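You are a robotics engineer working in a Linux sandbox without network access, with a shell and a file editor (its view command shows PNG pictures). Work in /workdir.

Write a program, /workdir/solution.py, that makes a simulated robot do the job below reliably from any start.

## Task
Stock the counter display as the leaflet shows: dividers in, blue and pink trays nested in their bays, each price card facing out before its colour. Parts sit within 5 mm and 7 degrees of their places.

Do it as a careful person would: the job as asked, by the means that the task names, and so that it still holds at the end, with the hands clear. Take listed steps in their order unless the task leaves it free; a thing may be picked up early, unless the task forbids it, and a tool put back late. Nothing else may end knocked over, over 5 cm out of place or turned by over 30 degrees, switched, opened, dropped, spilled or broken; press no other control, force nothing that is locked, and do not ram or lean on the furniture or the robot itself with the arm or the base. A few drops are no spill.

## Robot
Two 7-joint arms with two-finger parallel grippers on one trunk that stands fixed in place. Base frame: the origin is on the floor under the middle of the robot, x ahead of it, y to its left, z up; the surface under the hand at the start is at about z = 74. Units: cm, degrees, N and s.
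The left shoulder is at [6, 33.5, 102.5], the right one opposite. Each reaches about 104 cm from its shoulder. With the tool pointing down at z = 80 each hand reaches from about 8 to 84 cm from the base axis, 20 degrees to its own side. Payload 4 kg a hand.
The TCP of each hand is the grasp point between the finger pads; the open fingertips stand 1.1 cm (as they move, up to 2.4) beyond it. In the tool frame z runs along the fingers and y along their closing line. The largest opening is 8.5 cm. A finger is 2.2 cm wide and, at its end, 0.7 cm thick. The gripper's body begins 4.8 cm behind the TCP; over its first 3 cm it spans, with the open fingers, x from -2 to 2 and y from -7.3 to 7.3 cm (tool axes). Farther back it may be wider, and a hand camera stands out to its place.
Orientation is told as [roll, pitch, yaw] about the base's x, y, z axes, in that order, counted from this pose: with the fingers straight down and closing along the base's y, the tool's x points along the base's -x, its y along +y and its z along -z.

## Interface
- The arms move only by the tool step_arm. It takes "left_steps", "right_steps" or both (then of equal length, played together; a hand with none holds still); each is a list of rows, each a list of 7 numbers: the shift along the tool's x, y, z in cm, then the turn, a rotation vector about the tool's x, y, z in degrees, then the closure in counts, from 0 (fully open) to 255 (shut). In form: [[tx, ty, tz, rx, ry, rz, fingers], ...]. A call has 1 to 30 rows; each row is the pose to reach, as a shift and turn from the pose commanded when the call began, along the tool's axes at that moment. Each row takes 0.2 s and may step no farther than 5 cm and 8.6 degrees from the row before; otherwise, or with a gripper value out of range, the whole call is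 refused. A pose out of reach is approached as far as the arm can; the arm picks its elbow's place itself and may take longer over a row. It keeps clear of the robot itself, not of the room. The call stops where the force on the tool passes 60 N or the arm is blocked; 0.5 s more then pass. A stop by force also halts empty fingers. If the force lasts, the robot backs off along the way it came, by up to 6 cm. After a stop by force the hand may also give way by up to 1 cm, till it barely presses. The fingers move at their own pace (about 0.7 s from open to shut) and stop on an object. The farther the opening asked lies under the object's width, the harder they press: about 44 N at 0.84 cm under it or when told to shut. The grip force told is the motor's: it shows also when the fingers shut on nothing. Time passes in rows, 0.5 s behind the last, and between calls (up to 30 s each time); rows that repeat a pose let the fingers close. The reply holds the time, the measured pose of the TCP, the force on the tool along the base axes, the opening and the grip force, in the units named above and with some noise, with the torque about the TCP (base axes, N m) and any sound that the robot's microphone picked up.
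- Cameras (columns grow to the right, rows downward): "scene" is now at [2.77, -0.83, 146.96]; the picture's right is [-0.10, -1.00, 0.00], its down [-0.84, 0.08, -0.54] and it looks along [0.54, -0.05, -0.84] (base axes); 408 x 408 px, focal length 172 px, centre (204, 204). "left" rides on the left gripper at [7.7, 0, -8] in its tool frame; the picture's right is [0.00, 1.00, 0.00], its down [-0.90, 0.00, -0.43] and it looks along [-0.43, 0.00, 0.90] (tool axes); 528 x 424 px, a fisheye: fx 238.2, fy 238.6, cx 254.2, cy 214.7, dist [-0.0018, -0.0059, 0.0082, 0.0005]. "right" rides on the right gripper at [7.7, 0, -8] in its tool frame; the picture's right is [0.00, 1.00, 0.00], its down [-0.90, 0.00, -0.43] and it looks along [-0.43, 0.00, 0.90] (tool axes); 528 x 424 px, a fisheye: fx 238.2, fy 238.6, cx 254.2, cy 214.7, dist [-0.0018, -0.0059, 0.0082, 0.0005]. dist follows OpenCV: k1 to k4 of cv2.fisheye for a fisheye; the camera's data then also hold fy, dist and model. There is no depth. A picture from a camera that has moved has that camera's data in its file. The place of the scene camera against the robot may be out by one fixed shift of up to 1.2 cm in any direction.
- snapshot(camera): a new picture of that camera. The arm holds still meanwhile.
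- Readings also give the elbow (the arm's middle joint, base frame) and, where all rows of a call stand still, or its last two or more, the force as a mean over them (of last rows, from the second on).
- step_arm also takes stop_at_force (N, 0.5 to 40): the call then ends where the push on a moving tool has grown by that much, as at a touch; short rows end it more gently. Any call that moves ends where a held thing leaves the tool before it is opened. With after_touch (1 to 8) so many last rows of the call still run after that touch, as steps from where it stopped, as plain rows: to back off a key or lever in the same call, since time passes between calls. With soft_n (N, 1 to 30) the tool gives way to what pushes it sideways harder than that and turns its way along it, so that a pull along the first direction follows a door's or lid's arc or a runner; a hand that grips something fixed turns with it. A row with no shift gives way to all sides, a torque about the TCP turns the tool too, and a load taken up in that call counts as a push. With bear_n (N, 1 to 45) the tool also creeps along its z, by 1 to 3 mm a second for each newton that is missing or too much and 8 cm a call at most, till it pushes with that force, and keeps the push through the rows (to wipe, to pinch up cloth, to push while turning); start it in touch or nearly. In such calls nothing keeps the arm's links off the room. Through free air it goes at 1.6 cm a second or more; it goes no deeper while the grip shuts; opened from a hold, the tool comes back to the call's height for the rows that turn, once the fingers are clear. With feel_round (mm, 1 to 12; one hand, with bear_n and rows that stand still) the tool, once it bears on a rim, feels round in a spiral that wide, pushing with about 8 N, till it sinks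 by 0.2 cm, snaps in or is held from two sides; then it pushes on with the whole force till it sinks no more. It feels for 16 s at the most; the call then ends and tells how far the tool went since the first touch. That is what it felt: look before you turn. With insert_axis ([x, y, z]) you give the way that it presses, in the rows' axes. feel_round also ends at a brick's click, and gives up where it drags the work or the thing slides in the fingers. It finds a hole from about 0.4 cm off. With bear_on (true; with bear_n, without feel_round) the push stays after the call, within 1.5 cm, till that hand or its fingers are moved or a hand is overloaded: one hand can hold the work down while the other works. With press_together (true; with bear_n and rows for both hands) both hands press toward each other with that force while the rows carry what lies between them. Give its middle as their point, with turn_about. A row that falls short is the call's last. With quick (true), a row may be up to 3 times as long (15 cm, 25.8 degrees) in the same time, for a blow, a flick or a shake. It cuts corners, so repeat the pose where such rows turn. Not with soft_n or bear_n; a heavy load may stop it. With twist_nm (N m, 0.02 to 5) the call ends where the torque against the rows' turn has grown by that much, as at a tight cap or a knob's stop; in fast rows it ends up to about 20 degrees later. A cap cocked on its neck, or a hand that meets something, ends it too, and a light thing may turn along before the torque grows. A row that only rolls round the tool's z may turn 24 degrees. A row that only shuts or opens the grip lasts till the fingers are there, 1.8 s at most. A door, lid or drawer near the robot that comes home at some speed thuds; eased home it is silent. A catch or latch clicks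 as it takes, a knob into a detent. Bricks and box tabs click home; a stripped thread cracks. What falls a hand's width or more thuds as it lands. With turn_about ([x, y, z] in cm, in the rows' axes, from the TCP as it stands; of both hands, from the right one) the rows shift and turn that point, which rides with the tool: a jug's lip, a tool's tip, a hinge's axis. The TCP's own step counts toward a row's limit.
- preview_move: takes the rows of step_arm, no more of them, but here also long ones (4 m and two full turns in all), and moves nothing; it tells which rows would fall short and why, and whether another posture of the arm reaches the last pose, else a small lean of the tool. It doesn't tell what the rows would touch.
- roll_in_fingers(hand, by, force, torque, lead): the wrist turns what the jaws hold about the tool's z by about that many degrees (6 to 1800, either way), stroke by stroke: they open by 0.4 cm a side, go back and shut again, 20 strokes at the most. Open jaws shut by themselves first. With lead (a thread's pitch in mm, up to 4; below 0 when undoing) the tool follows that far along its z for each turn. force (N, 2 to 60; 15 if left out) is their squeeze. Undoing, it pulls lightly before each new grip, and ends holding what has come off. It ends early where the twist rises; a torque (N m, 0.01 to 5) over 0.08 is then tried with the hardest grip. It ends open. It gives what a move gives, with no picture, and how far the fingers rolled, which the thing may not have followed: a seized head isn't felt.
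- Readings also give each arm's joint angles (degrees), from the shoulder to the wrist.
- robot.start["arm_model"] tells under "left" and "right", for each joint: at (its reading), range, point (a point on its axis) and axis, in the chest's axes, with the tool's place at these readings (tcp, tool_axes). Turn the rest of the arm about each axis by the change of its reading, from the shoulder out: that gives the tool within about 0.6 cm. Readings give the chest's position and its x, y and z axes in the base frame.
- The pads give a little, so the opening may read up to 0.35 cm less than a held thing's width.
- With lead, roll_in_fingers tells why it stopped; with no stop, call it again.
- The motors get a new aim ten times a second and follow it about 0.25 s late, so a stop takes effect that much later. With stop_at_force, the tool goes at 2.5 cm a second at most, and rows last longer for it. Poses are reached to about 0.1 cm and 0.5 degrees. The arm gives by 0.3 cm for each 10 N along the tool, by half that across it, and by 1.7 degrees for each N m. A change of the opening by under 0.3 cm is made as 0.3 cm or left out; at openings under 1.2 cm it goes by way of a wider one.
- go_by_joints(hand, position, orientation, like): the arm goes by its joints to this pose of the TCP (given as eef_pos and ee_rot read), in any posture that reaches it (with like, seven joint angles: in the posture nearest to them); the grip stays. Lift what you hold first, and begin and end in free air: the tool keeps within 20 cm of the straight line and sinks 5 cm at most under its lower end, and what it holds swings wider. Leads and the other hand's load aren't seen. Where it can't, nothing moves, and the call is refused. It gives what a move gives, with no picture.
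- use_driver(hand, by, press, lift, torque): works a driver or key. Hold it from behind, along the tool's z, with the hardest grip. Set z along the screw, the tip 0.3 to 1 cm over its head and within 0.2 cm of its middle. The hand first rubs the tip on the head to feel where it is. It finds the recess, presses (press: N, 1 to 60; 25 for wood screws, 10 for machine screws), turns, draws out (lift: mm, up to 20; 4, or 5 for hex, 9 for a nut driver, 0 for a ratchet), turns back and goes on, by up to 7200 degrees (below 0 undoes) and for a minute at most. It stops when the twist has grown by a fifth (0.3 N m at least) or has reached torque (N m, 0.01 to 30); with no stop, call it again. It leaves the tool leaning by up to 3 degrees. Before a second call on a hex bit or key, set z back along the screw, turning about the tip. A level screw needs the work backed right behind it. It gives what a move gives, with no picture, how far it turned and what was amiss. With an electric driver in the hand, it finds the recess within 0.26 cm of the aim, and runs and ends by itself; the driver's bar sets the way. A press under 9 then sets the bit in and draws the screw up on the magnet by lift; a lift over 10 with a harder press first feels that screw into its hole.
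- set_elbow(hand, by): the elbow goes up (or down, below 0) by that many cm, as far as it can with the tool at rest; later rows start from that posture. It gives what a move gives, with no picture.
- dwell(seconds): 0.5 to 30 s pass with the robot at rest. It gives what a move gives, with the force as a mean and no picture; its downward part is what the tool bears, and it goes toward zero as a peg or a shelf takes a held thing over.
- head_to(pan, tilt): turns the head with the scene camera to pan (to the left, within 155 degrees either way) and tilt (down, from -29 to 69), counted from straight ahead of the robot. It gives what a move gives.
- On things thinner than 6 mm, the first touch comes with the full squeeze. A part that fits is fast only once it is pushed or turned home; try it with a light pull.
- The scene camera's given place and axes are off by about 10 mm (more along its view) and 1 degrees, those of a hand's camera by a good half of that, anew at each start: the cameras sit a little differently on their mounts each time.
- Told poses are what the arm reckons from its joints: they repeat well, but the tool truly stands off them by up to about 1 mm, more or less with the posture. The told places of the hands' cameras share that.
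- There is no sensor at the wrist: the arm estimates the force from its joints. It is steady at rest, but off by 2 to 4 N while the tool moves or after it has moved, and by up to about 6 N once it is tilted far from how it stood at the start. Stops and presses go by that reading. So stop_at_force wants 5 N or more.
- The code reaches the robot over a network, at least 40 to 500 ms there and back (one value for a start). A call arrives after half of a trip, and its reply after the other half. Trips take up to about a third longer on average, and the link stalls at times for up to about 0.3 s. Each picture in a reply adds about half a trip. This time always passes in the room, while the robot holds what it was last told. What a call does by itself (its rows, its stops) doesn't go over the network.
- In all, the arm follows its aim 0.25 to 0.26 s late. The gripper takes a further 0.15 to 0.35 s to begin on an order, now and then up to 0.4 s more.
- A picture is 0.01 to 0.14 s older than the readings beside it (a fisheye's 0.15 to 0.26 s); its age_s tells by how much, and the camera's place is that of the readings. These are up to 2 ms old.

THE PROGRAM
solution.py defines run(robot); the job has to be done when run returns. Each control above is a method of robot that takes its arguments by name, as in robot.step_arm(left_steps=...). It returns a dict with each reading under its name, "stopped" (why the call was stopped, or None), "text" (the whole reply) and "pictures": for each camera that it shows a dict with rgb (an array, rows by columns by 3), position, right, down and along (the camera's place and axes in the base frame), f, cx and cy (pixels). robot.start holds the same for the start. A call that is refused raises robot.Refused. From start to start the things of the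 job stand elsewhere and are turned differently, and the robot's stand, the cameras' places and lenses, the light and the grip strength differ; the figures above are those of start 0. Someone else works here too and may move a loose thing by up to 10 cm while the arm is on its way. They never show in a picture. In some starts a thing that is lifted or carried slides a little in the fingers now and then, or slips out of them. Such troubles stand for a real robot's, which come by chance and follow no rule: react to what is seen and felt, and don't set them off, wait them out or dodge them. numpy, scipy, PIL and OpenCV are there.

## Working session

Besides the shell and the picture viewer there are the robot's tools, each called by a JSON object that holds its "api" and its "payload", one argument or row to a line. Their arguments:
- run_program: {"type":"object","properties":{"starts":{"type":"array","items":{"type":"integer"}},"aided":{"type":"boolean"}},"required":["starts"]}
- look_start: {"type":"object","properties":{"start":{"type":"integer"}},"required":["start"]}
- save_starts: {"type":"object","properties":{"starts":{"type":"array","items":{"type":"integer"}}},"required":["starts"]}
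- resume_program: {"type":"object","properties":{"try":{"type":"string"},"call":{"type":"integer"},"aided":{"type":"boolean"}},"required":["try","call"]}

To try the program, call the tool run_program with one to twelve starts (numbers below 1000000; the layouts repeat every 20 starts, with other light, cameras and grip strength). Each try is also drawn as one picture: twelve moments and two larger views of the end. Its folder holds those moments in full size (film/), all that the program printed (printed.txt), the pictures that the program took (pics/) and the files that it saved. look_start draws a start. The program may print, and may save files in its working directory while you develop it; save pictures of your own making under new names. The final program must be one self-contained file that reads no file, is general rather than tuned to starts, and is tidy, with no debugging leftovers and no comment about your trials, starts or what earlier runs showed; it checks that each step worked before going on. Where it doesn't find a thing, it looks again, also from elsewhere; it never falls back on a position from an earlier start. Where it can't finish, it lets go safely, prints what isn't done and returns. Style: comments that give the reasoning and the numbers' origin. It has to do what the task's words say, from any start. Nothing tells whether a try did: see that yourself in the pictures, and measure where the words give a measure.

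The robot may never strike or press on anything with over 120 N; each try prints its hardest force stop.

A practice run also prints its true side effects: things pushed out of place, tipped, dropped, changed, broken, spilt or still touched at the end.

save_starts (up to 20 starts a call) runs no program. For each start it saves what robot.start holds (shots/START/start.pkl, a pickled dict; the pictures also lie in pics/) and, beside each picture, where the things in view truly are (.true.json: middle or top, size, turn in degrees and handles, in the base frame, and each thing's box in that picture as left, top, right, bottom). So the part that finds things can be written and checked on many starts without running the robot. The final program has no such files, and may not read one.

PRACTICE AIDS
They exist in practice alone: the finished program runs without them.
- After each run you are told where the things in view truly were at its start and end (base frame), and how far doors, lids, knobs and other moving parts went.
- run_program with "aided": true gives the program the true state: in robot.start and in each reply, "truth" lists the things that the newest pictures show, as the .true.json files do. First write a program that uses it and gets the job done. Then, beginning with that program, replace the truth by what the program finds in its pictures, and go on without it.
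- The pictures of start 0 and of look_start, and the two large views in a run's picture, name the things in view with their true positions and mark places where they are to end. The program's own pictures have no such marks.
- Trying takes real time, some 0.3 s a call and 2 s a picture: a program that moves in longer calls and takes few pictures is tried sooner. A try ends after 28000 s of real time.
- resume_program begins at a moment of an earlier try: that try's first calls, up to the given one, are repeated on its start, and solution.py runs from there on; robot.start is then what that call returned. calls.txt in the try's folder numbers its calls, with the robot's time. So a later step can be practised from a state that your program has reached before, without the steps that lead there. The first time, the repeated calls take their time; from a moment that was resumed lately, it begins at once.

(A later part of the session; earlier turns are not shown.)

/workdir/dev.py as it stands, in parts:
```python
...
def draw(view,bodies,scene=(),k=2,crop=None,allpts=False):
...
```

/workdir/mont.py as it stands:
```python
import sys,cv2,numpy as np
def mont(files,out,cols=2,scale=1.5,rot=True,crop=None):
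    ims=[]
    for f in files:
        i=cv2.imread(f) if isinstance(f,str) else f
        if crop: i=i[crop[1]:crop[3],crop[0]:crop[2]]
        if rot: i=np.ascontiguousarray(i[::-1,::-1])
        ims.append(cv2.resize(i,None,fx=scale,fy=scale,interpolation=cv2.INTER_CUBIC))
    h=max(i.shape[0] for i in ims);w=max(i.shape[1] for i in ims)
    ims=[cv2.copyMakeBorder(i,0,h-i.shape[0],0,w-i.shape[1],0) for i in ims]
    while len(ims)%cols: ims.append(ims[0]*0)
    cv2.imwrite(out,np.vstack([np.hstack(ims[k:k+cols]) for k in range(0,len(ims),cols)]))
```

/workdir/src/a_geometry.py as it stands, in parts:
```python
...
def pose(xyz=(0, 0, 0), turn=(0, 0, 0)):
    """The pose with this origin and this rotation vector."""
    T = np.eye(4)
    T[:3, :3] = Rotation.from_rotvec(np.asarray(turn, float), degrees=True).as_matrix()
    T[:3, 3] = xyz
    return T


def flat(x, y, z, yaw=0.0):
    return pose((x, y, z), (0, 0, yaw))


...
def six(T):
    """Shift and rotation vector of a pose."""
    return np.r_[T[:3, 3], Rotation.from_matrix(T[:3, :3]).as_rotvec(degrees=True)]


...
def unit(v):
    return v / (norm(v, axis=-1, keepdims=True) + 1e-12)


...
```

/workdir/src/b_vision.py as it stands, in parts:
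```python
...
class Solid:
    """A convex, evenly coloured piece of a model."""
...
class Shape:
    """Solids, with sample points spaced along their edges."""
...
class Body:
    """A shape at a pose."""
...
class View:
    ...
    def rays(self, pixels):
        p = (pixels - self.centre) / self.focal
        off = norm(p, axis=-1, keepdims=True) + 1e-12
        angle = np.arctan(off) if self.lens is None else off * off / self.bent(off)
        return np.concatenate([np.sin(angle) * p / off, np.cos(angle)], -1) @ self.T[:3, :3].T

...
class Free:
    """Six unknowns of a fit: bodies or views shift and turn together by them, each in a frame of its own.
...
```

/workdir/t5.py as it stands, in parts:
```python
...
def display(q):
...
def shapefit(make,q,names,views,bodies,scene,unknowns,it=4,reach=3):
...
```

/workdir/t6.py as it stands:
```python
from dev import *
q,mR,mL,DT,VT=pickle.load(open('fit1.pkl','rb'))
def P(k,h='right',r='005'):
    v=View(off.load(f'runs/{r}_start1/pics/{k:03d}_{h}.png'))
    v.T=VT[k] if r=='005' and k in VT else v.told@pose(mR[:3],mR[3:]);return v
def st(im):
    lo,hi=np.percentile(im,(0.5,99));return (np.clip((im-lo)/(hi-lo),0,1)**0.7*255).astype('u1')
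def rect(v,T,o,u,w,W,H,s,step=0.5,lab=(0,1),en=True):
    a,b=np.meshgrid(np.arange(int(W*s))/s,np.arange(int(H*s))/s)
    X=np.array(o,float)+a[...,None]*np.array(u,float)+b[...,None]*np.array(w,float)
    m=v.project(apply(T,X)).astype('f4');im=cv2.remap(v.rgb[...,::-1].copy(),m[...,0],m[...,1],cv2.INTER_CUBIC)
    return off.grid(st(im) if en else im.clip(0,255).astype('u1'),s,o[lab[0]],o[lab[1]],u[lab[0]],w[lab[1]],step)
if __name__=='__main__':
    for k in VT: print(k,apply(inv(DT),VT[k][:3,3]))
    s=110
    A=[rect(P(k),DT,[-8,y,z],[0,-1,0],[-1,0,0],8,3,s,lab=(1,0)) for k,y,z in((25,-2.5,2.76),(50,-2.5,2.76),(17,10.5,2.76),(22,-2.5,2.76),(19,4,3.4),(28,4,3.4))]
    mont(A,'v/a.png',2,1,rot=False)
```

```bash
cd /workdir; head -42 runs/006_start1/printed.txt | cut -c1-200; python3 - <<'E'
from mont import *
import glob
fs=sorted(glob.glob('/workdir/runs/006_start1/pics/*_right.png'))[1:];fl=sorted(glob.glob('/workdir/runs/006_start1/pics/*_left.png'))[1:]
print([f[-13:-10] for f in fs],[f[-12:-9] for f in fl])
mont([fs[1],fs[4],fs[9],fs[11],fl[0],fl[12],fl[13],fl[16]],'v/a.png',4,0.9)
E
```

```text
at t 27.5 err [ 0.01 -0.05 -0.05  0.    0.   -0.1 ] F [-0.3 -2.2 -0.2] open 1.68 0.0 None []
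grip t 29.6 err [ 0.01 -0.05 -0.07  0.    0.    0.4 ] F [-0.5 -2.4 -0.2] open 0.26 35.4 None []
lift t 31.5 err [-0.02 -0.   -0.02 -0.1   0.   -0.1 ] F [-1.8 -1.7  0.2] open 0.26 35.6 None []
hover t 43.3 err [ 0.05  0.02 -0.01 -0.3  -0.1  -0.2 ] F [-1.7 -0.8 -1.2] open 0.26 35.5 None []
hover t 44.4 err [-0.08  0.03 -0.01  0.2  -0.   -0.2 ] F [-1.5 -1.5 -1.4] open 0.26 35.8 None []
hover t 45.5 err [ 0.02  0.04 -0.02  0.2   0.    0.3 ] F [-1.6 -1.8 -1.2] open 0.26 35.7 None []
    [([58.0, -24.8, 80.4], 0.0, 0)]
down t 48.2 err [ 0.03 -0.02 -0.07 -0.2  -0.1   0.2 ] F [-2.1 -1.8 -0.6] open 0.26 35.3 stopped in row 6 (right hand): the force on the tool changed by as much as was asked; the commanded pose now lie
open t 50.1 err [ 0.03 -0.02 -0.07 -0.2  -0.    0.2 ] F [-2.  -2.3 -0.7] open 1.58 0.1 None []
    [([58.0, -24.8, 78.7], 0.0, 0)]
at t 66.9 err [ 0.04 -0.01 -0.03 -0.2   0.   -0.1 ] F [-0.1 -1.1 -0.3] open 1.58 0.1 None []
grip t 69.0 err [ 0.04  0.   -0.03 -0.2   0.   -0.1 ] F [-0.1 -1.  -0.3] open 0.26 35.3 None []
lift t 70.9 err [-0.06  0.06 -0.02  0.4   0.1  -0.1 ] F [-1.  -2.1 -0.3] open 0.26 35.5 None []
hover t 83.0 err [ 0.07 -0.07 -0.06  0.    0.5   0.  ] F [-1.  -2.   3.5] open 0.26 35.9 None []
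hover t 84.1 err [-0.02 -0.02  0.1   0.2  -0.5   0.  ] F [-1.2 -2.4 -1.3] open 0.26 35.4 None []
hover t 85.2 err [-0.04 -0.01  0.01 -0.4  -0.1  -0.  ] F [-1.5 -2.4 -0.4] open 0.26 35.7 None []
    [([58.0, -12.0, 79.7], -180.0, 1), ([58.0, -24.8, 78.7], 0.0, 0)]
down t 87.6 err [-0.01  0.07 -0.72  0.1  -0.6   0.  ] F [-1.3 -1.7  0.7] open 0.26 35.0 stopped in row 5 (right hand): the force on the tool changed by as much as was asked; the commanded pose now lie
open t 89.5 err [-0.01  0.07 -0.71  0.   -0.1   0.  ] F [-0.8 -1.8  0.2] open 1.58 0.1 None []
    [([58.1, -11.9, 78.7], -180.0, 0), ([58.0, -24.8, 78.7], 0.0, 0)]
at t 109.3 err [ -0.17   3.92  -6.82   0.95  -1.   165.49] F [-0.4 -1.1  0. ] open 1.88 0.0 None []
grip t 111.2 err [ -0.17   3.91  -6.82   0.95  -1.   165.49] F [-0.4 -1.1  0.1] open 0.0 32.9 None []
lift t 117.9 err [-0.02  0.02  0.06 -0.2   0.    0.  ] F [ 0. -3.  0.] open 0.0 33.2 None []
hover t 142.4 err [ 0.01  0.04 -0.01 -0.1  -0.04 -0.36] F [-1.8 -1.9 -0.1] open 0.0 33.4 None []
hover t 143.5 err [ 0.04 -0.   -0.02  0.4  -0.14  0.04] F [-1.6 -2.3 -0.5] open 0.0 32.6 None []
hover t 144.6 err [-0.07 -0.07 -0.02 -0.2   0.22  0.23] F [-1.1 -2.  -0.3] open 0.0 33.2 None []
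    []
down t 147.5 err [ 0.07 -0.13  0.4  -0.1  -0.14  0.04] F [-1.7 -1.5 -1.5] open 0.0 32.9 None []
    []
open t 150.9 err [ 0.09 -0.02  0.19 -0.1  -0.14  0.04] F [-1.4 -1.7 -1.5] open 2.08 0.1 None []
    []
    []
at t 161.0 err [-0.04  0.05  0.    0.1   0.13  0.18] F [-1.8 -3.3 -0.4] open 2.08 0.1 None []
grip t 163.1 err [-0.03  0.06 -0.01 -0.    0.13  0.18] F [-1.8 -3.2 -0.2] open 0.43 36.5 None []
lift t 165.0 err [ 0.06 -0.02  0.03  0.2  -0.36  0.04] F [-1.  -0.5  0.3] open 0.4 36.7 None []
hover t 168.9 err [-0.01  0.07 -0.    0.   -0.18  0.13] F [-2.1 -1.7 -1. ] open 0.4 36.3 None []
hover t 170.1 err [-0.01 -0.06 -0.01  0.    0.49 -0.08] F [-2.9 -1.  -1.3] open 0.4 36.9 None []
hover t 171.2 err [ 0.02  0.08  0.    0.1  -0.18  0.13] F [-2.8 -1.4 -0.8] open 0.4 37.0 None []
    [([58.0, -18.5, 80.8], -91.0, 2)]
down t 174.0 err [ 0.04 -0.14  0.35 -0.6  -0.23  0.22] F [-1.7 -2.6  0.3] open 0.4 36.9 None []
    [([58.1, -18.5, 78.2], -91.0, 1)]
open t 177.1 err [ 0.01 -0.08  0.16 -0.3  -0.27  0.08] F [-1.7 -2.6 -0.4] open 2.08 0.2 None []
['015', '023', '040', '048', '065', '074', '092', '098', '116', '122', '140', '145'] ['024', '029', '049', '054', '075', '078', '081', '084', '099', '101', '105', '108', '123', '125', '128', '132', '146', '151']
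```

View /workdir/v/a.png

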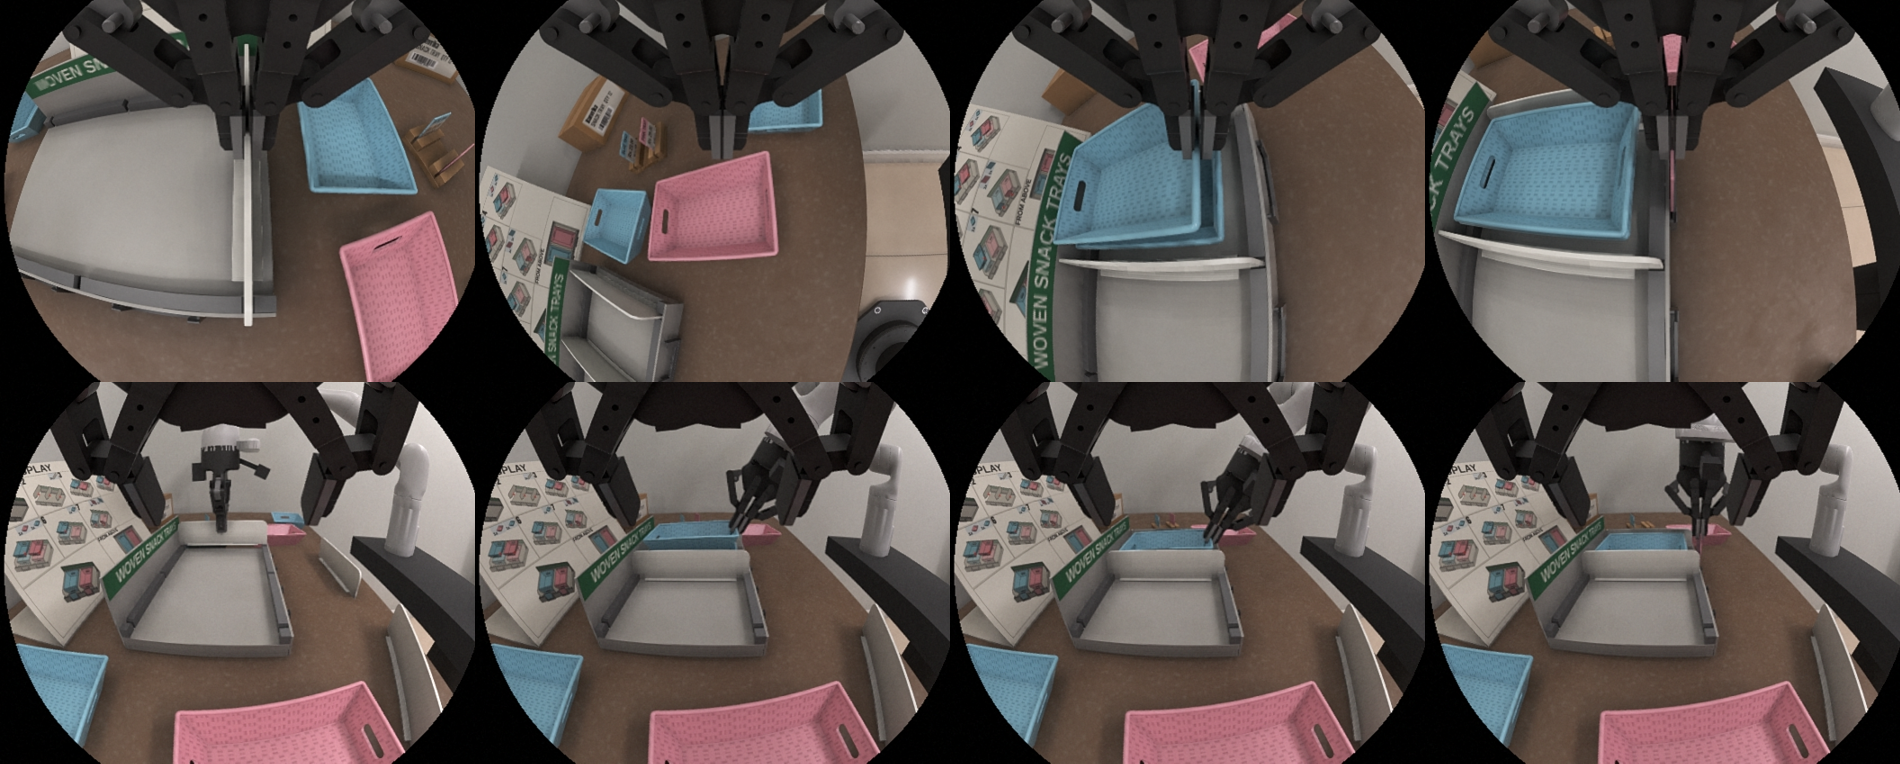

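```bash
cd /workdir
cat > t9.py <<'E'
from t7 import *
def leaf(q):
    W=(225,220,205)
    return Shape([Solid([(x+d,y,z) for d in(0,q['t']) for y in(-q['w'],q['w']) for x,z in((q['x0'],0),(q['x1'],q['h']))],W)],1.0)
ql=dict(x0=-9.6,x1=-.5,h=26.5,w=21,t=.3)
V=[P(k,r='003') for k in (5,17,19,21,24,26,29)]+[P(k) for k in (5,35,38,41)]
b=Body(leaf(ql),flat(87.8,-16.2,74,2));d=Body(display(q),DT)
U=[Free([.01,.1,.01,.01,.01,1],[b])]
for x1 in (-1,):
    ql['x1']=x1
    shapefit(leaf,ql,list(ql),V,[b],[d],U,6,25);shapefit(leaf,ql,list(ql),V,[b],[d],U,4,4)
print(six(b.T))
up=unit(np.array([ql['x1']-ql['x0'],0,ql['h']]))
o=np.array([ql['x0'],0,0])
A=[draw(V[0],[b],[d],k=1.2),rect(V[6],b.T,o+[0,-4,0]+up*9,[0,-1,0],-up,12,8.5,100,0.5,(1,2),False)]
mont([A[0][::-1,::-1],A[1]],'v/a.png',2,1,rot=False)
# carton
v=[P(k) for k in (86,)]+[P(5,r='003'),P(14,r='003')]
def tri(obs):
    Am=np.zeros((3,3));bb=np.zeros(3)
    for vv,px in obs:
        r=vv.rays(np.array(px,float));M=np.eye(3)-np.outer(r,r);Am+=M;bb+=M@vv.T[:3,3]
    return np.linalg.solve(Am,bb)
f=lambda x,y,k,ox=0,oy=0:(527-(x-ox)/k,423-(y-oy)/k)
for a,c in (((1090,475),(1632,1082)),((1183,538),(1690,1150)),((1068,580),(1598,1180)),((1146,648),(1660,1275)),((1212,477),(1748,1082))):
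    print(tri([(v[1],f(*a,2.5)),(v[2],f(*c,1.7,898,721))]))
E
python3 t9.py
```

```text
{'x0': (-9.362, 0.013), 'x1': (-0.572, 0.091), 'h': (26.52, 0.04), 'w': (20.455, 0.033), 't': (0.303, 0.1)} med 0.81813401848512 0.8665785997357992
{'x0': (-9.369, 0.013), 'x1': (-0.561, 0.093), 'h': (26.555, 0.031), 'w': (20.458, 0.033), 't': (0.301, 0.1)} med 0.4968712640631101 0.65
[ 87.8   -16.195  74.001   0.      0.      1.658]
[100.718 -55.949  83.963]
[ 92.751 -61.559  81.017]
[ 97.838 -54.083  74.003]
[ 84.984 -54.386  74.78 ]
[ 98.086 -72.495  85.323]
```

View /workdir/v/a.png

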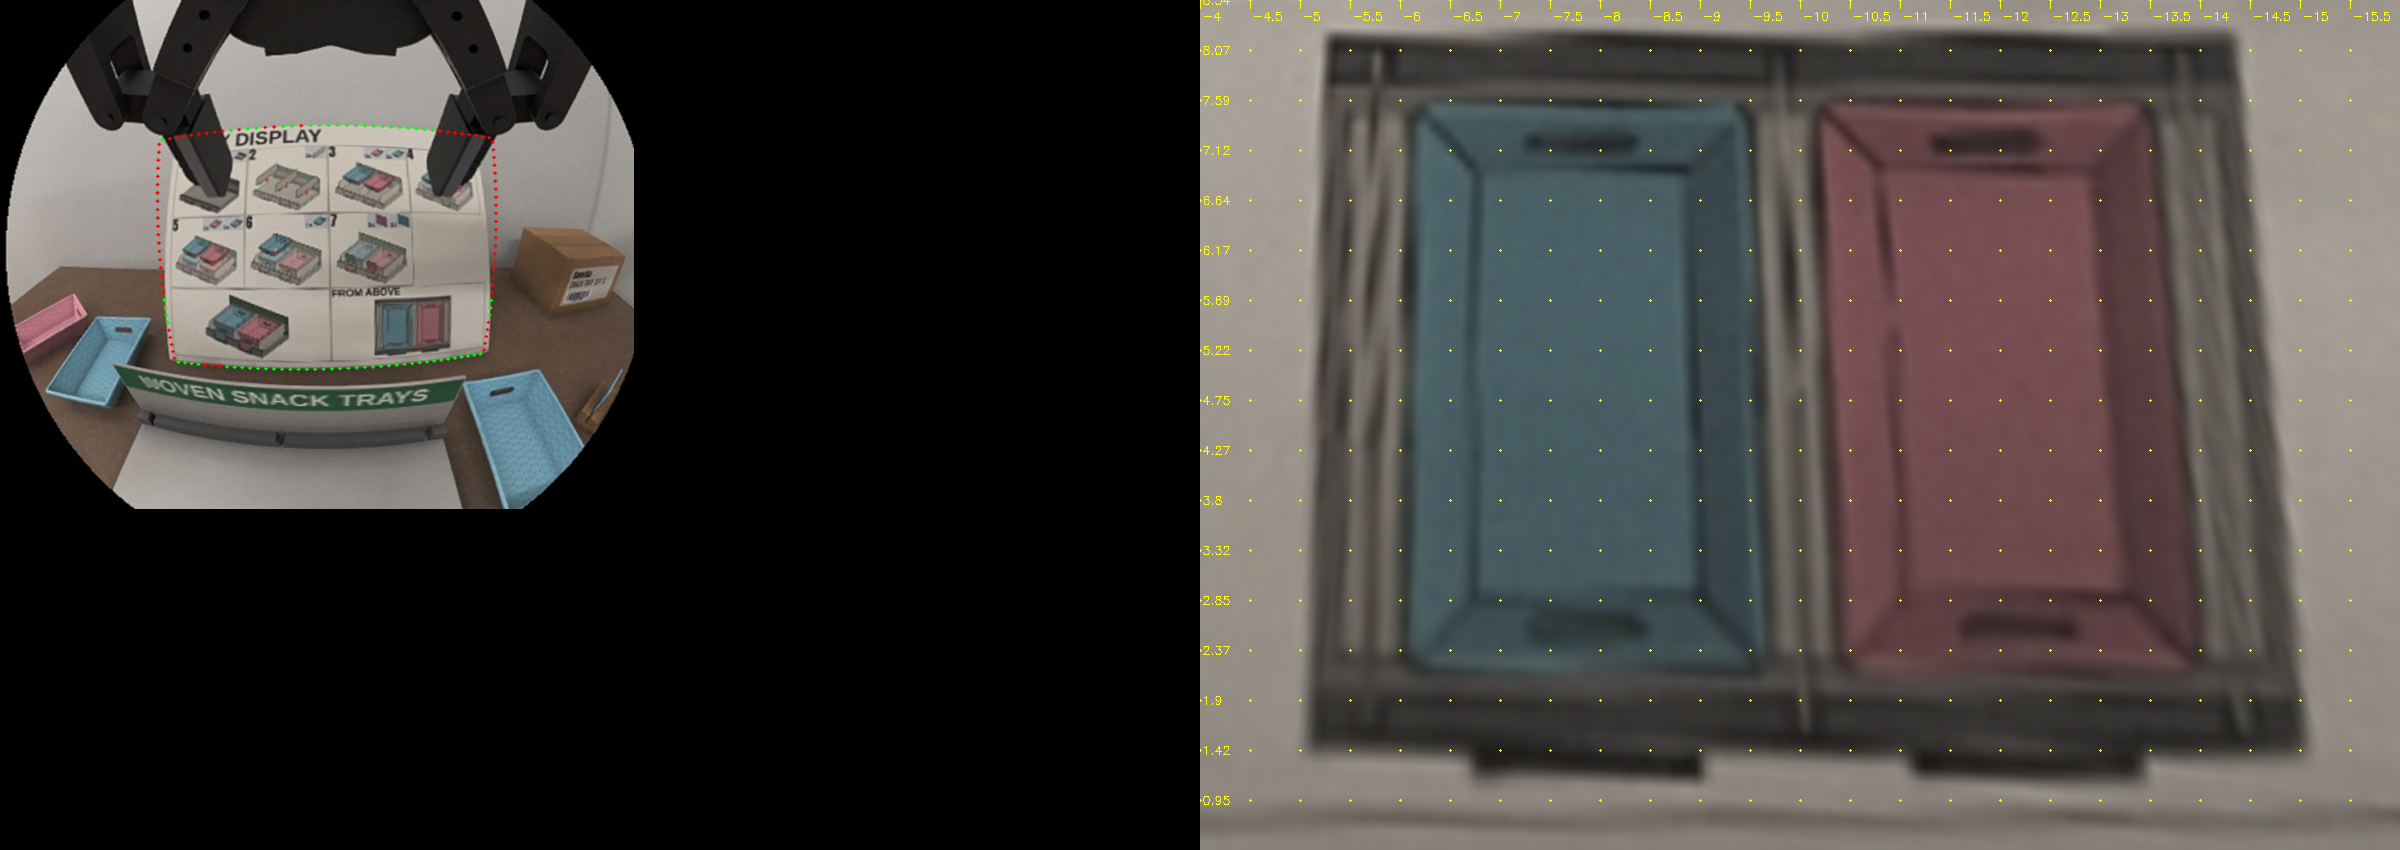

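```bash
cd /workdir; ls; cat src/a_geometry.py; cat src/b_vision.py
```

```text
c1.npy
dev.py
explib.py
fit1.pkl
fit2.pkl
m1.pkl
mont.py
off.py
pics
runs
shots
solution.py
src
start0
t1.py
t2.py
t3.py
t4.py
t5.py
t6.py
t7.py
t8.py
t9.py
truth.py
v
import itertools

import cv2
import numpy as np
from numpy.lib.stride_tricks import sliding_window_view
from scipy.ndimage import gaussian_filter1d
from scipy.spatial import ConvexHull
from scipy.spatial.transform import Rotation

inv = np.linalg.inv
norm = np.linalg.norm


# ---------------------------------------------------------------- poses (4 x 4 matrices; cm and degrees)

def pose(xyz=(0, 0, 0), turn=(0, 0, 0)):
    """The pose with this origin and this rotation vector."""
    T = np.eye(4)
    T[:3, :3] = Rotation.from_rotvec(np.asarray(turn, float), degrees=True).as_matrix()
    T[:3, 3] = xyz
    return T


def flat(x, y, z, yaw=0.0):
    return pose((x, y, z), (0, 0, yaw))


def shifted(T, by):
    """T moved along the base's axes."""
    return pose(by) @ T


def six(T):
    """Shift and rotation vector of a pose."""
    return np.r_[T[:3, 3], Rotation.from_matrix(T[:3, :3]).as_rotvec(degrees=True)]


def apply(T, points):
    return np.asarray(points, float) @ T[:3, :3].T + T[:3, 3]


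def heading(T):
    return np.degrees(np.arctan2(T[1, 0], T[0, 0]))


def wrap(angle, period=360.0):
    return (angle + period / 2) % period - period / 2


def unit(v):
    return v / (norm(v, axis=-1, keepdims=True) + 1e-12)


DOWN = np.diag([-1.0, 1.0, -1.0, 1.0])      # the tool's axes at orientation [0, 0, 0]


# ---------------------------------------------------------------- models and their fit to pictures

TABLE_COLOUR = np.array([105.0, 82.0, 68.0])
UNKNOWN = (np.nan,) * 3      # colour of solids that only hide things


class Solid:
    """A convex, evenly coloured piece of a model."""

    def __init__(self, corners, colour):
        self.corners, self.colour = np.array(corners, float), np.array(colour, float)
        planes = ConvexHull(self.corners).equations
        self.planes = planes[np.unique(planes.round(5) + 0.0, axis=0, return_index=True)[1]]
        self.centre = self.corners.mean(0)
        self.radius = norm(self.corners - self.centre, axis=1).max()

    def edges(self):
        on = abs(self.corners @ self.planes[:, :3].T + self.planes[:, 3]) < 1e-4
        return [self.corners[[i, j]] for i, j in itertools.combinations(range(len(on)), 2) if (on[i] & on[j]).sum() > 1]


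def box(xs, ys, zs, colour):
    return Solid(list(itertools.product(xs, ys, zs)), colour)


class Shape:
    """Solids, with sample points spaced along their edges."""

    def __init__(self, solids, spacing):
        self.solids = solids
        self.corners = np.vstack([solid.corners for solid in solids])
        samples = {}
        for a, b in (edge for solid in solids for edge in solid.edges()):
            count = int(norm(b - a) / spacing + 0.5)
            for k in range(count):
                point = a + (b - a) * (k + 0.5) / count
                samples[tuple(point.round(2))] = (point, unit(b - a))
        self.points, self.tangents = np.array(list(samples.values())).transpose(1, 0, 2)


class Body:
    """A shape at a pose."""

    def __init__(self, shape, T, name=""):
        self.shape, self.T, self.name = shape, T, name


def cast(bodies, origin, rays):
    """Distance to the first solid along each ray and its colour there. Upright faces get about 60 % of the light."""
    depth = np.full(len(rays), np.inf)
    colour = np.tile(TABLE_COLOUR, (len(rays), 1))
    for body in bodies:
        start, local = apply(inv(body.T), origin), rays @ body.T[:3, :3]
        for solid in body.shape.solids:
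            to = solid.centre - start
            near = np.flatnonzero((to @ to - (local @ to) ** 2 < solid.radius ** 2) & (local @ to > -solid.radius))
            slope = local[near] @ solid.planes[:, :3].T + 1e-12
            t = -(solid.planes[:, :3] @ start + solid.planes[:, 3]) / slope
            entering = np.where(slope < 0, t, -np.inf)
            enter = entering.max(1)
            hit = (enter < np.where(slope > 0, t, np.inf).min(1)) & (enter > 0) & (enter < depth[near])
            up = solid.planes[:, :3] @ body.T[2, :3]
            depth[near[hit]] = enter[hit]
            colour[near[hit]] = np.outer(0.6 + 0.4 * up[entering[hit].argmax(1)], solid.colour)
    return depth, colour


class View:
    """A picture with its camera. `hiding` holds the bodies of the robot that are in its way."""

    def __init__(self, picture, arm=None):
        self.rgb = picture["rgb"].astype(np.float32)
        self.focal = np.array([picture["f"], picture.get("fy", picture["f"])])
        self.centre = np.array([picture["cx"], picture["cy"]])
        self.lens = picture.get("dist")
        self.told = pose(picture["position"])
        axes = np.array([picture["right"], picture["down"], picture["along"]]).T
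        self.told[:3, :3] = Rotation.from_matrix(axes).as_matrix()
        self.arm, self.hiding = arm, []
        self.T = self.told @ arm.mount if arm else self.told

    def bent(self, angle):
        return angle * np.polyval([*self.lens[::-1], 1], angle ** 2)

    def project(self, points):
        p = apply(inv(self.T), points)
        off = norm(p[..., :2], axis=-1, keepdims=True) + 1e-12
        angle = np.minimum(np.arctan2(off, p[..., 2:]), 1.4)
        return self.centre + self.focal * p[..., :2] / off * (np.tan(angle) if self.lens is None else self.bent(angle))

    def rays(self, pixels):
        p = (pixels - self.centre) / self.focal
        off = norm(p, axis=-1, keepdims=True) + 1e-12
        angle = np.arctan(off) if self.lens is None else off * off / self.bent(off)
        return np.concatenate([np.sin(angle) * p / off, np.cos(angle)], -1) @ self.T[:3, :3].T

    def shows(self, pixels, margin=3):
        """Which pixels lie in the picture; a fisheye's image circle is 250 px in radius."""
        inside = ((pixels > margin) & (pixels < np.array(self.rgb.shape[1::-1]) - 1 - margin)).all(-1)
        return inside if self.lens is None else inside & (norm(pixels - self.centre, axis=-1) < 246 - margin)


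def sample(image, pixels):
    pixels = pixels.astype(np.float32)
    return cv2.remap(image, pixels[..., 0], pixels[..., 1], cv2.INTER_LINEAR, borderMode=cv2.BORDER_REPLICATE)


class Matches:
    """For each edge point of a body that a view should show: how well the picture fits at each shift across the edge.

    The colours across the edge are predicted by casting rays at the models, so close parallel edges (a plate is
    3 px thick) are matched as one pattern. Slopes of colour are compared, which makes the light's level irrelevant.
    """

    def __init__(self, view, body, scene, reach):
        self.view, self.body = view, body
        scene, eye = [body, *(other for other in scene if other is not body), *view.hiding], view.T[:3, 3]
        points, tangents = apply(body.T, body.shape.points), body.shape.tangents @ body.T[:3, :3].T
        pixels = view.project(points)
        along = (view.project(points + 0.01 * tangents) - pixels) / 0.01
        distance = norm(points - eye, axis=1)
        keep = view.shows(pixels, 6) & (norm(along, axis=1) * distance > 0.3 * view.focal[0])
        keep[keep] = cast(scene, eye, unit(points[keep] - eye))[0] > distance[keep] - 0.05
        self.index = np.flatnonzero(keep)
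        points, pixels, along = points[keep], pixels[keep], unit(along[keep])
        across = along[:, ::-1] * [1, -1]

        pitch = 0.5 if reach <= 5 else 1.0                          # px between the samples of a profile
        offsets = (np.arange(-11, 11) + 0.5) * pitch
        rays = view.rays(pixels[:, None] + offsets[:, None] * across[:, None]).reshape(-1, 3)
        model = cast(scene, eye, rays)[1].reshape(len(points), len(offsets), 3)
        keep = norm(np.diff(model, axis=1)[:, 10], axis=1) > 12     # an edge needs contrast, and known colours
        keep &= np.isfinite(model).all((1, 2))
        self.index, self.points = self.index[keep], points[keep]
        pixels, along, across, model = pixels[keep], along[keep], across[keep], model[keep]

        extra = int(reach / pitch)
        self.shifts = np.arange(-extra, extra + 1) * pitch
        self.score = np.zeros((len(pixels), len(self.shifts)))
        self.gradient = np.stack([((view.project(self.points + 0.01 * axis) - pixels) * across).sum(1) / 0.01
                                  for axis in np.eye(3)], 1)        # px across the edge for each cm
        if not len(pixels):
            return
        offsets = (np.arange(-11 - extra, 11 + extra) + 0.5) * pitch
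        line = pixels[:, None] + offsets[:, None] * across[:, None]
        seen = np.mean([sample(view.rgb, line + k * along[:, None]) for k in (-2, -1, 0, 1, 2)], axis=0)
        seen = gaussian_filter1d(np.diff(seen, axis=1), 1.0 if pitch < 1 else 1.5, axis=1)
        model = gaussian_filter1d(np.diff(model, axis=1), 2.0, axis=1, mode="constant")
        window = np.exp(-0.5 * (np.arange(-10, 11) / 4.5) ** 2)
        seen = sliding_window_view(seen, 21, axis=1)
        model_power = np.einsum("nwc,w->n", model ** 2, window)[:, None]
        seen_power = np.einsum("nscw,w->ns", seen ** 2, window)
        floor = 0.02 * model_power + 4.0                            # keeps grain and faint texture from scoring
        self.score = np.einsum("nscw,nwc,w->ns", seen, model, window) / np.sqrt(model_power * (seen_power + floor))

    def nearest(self, expected, spread):
        """Shift and score of the best peak near the expected shifts."""
        left, middle, right = self.score[:, :-2], self.score[:, 1:-1], self.score[:, 2:]
        peak = (middle >= left) & (middle > right) & (middle > 0.5)
        shifts = self.shifts[1:-1] + (self.shifts[1] - self.shifts[0]) * np.where(
            peak, 0.5 * (right - left) / (2 * middle - left - right + 1e-9), 0)
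        merit = peak * middle * np.exp(-0.5 * ((shifts - expected[:, None]) / spread) ** 2)
        best = np.arange(len(merit)), merit.argmax(1)
        return shifts[best], (peak * middle)[best]

    def agreeing(self):
        """Which of the edge points the picture shows where the model has them."""
        shift, score = self.nearest(np.zeros(len(self.score)), 1.5)
        return (abs(shift) < 1.2) & (score > 0.55)


class Free:
    """Six unknowns of a fit: bodies or views shift and turn together by them, each in a frame of its own.

    sigma (3 x cm, 3 x degrees) says how far that is likely to be.
    """

    def __init__(self, sigma, things, frames=None):
        self.sigma, self.things = np.array(sigma, float), things
        self.frames = frames or [thing.T for thing in things]
        self.value = np.zeros(6)

    def slopes(self, matches):
        for thing, frame in zip(self.things, self.frames):
            if thing is matches.view or thing is matches.body:
                lever = np.cross(matches.points - frame[:3, 3], matches.gradient)
                slopes = np.hstack([matches.gradient @ frame[:3, :3], np.radians(lever @ frame[:3, :3])])
                return slopes if thing is matches.body else -slopes
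        return np.zeros((len(matches.points), 6))

    def step(self, by):
        self.value = self.value + by
        for thing, frame in zip(self.things, self.frames):
            thing.T = frame @ pose(by[:3], by[3:]) @ inv(frame) @ thing.T


def fit(views, bodies, scene, unknowns, reaches=(10, 4, 3)):
    """Moves the unknowns till the bodies' edges lie on those in the pictures; each round searches `reach` px."""
    stiffness = np.concatenate([free.sigma for free in unknowns]) ** -2.0
    for reach in reaches:
        matches = [Matches(view, body, [*bodies, *(b for b in scene if b not in bodies)], reach)
                   for view in views for body in bodies]
        slopes = [np.hstack([free.slopes(m) for free in unknowns]) for m in matches]
        J, so_far = np.vstack(slopes), np.concatenate([free.value for free in unknowns])
        change = np.zeros(len(so_far))
        for spread in np.geomspace(reach, reach / 4, 6):
            shift, score = np.hstack([m.nearest(s @ change, spread) for m, s in zip(matches, slopes)])
            weight = 2.0 * score ** 4 / (1 + (2 * (shift - J @ change) / spread) ** 2) ** 2 / max(1.0, spread) ** 2
            normal = J.T @ (weight[:, None] * J) + np.diag(stiffness)
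            change = np.linalg.solve(normal, J.T @ (weight * shift) - stiffness * so_far)
        for free, by in zip(unknowns, change.reshape(-1, 6)):
            free.step(by)


def agreement(views, body, scene):
    """The share of the body's visible edge points that the pictures confirm, and their number."""
    found = np.concatenate([Matches(view, body, scene, 3).agreeing() for view in views])
    return found.sum() / max(len(found), 8), int(found.sum())
```

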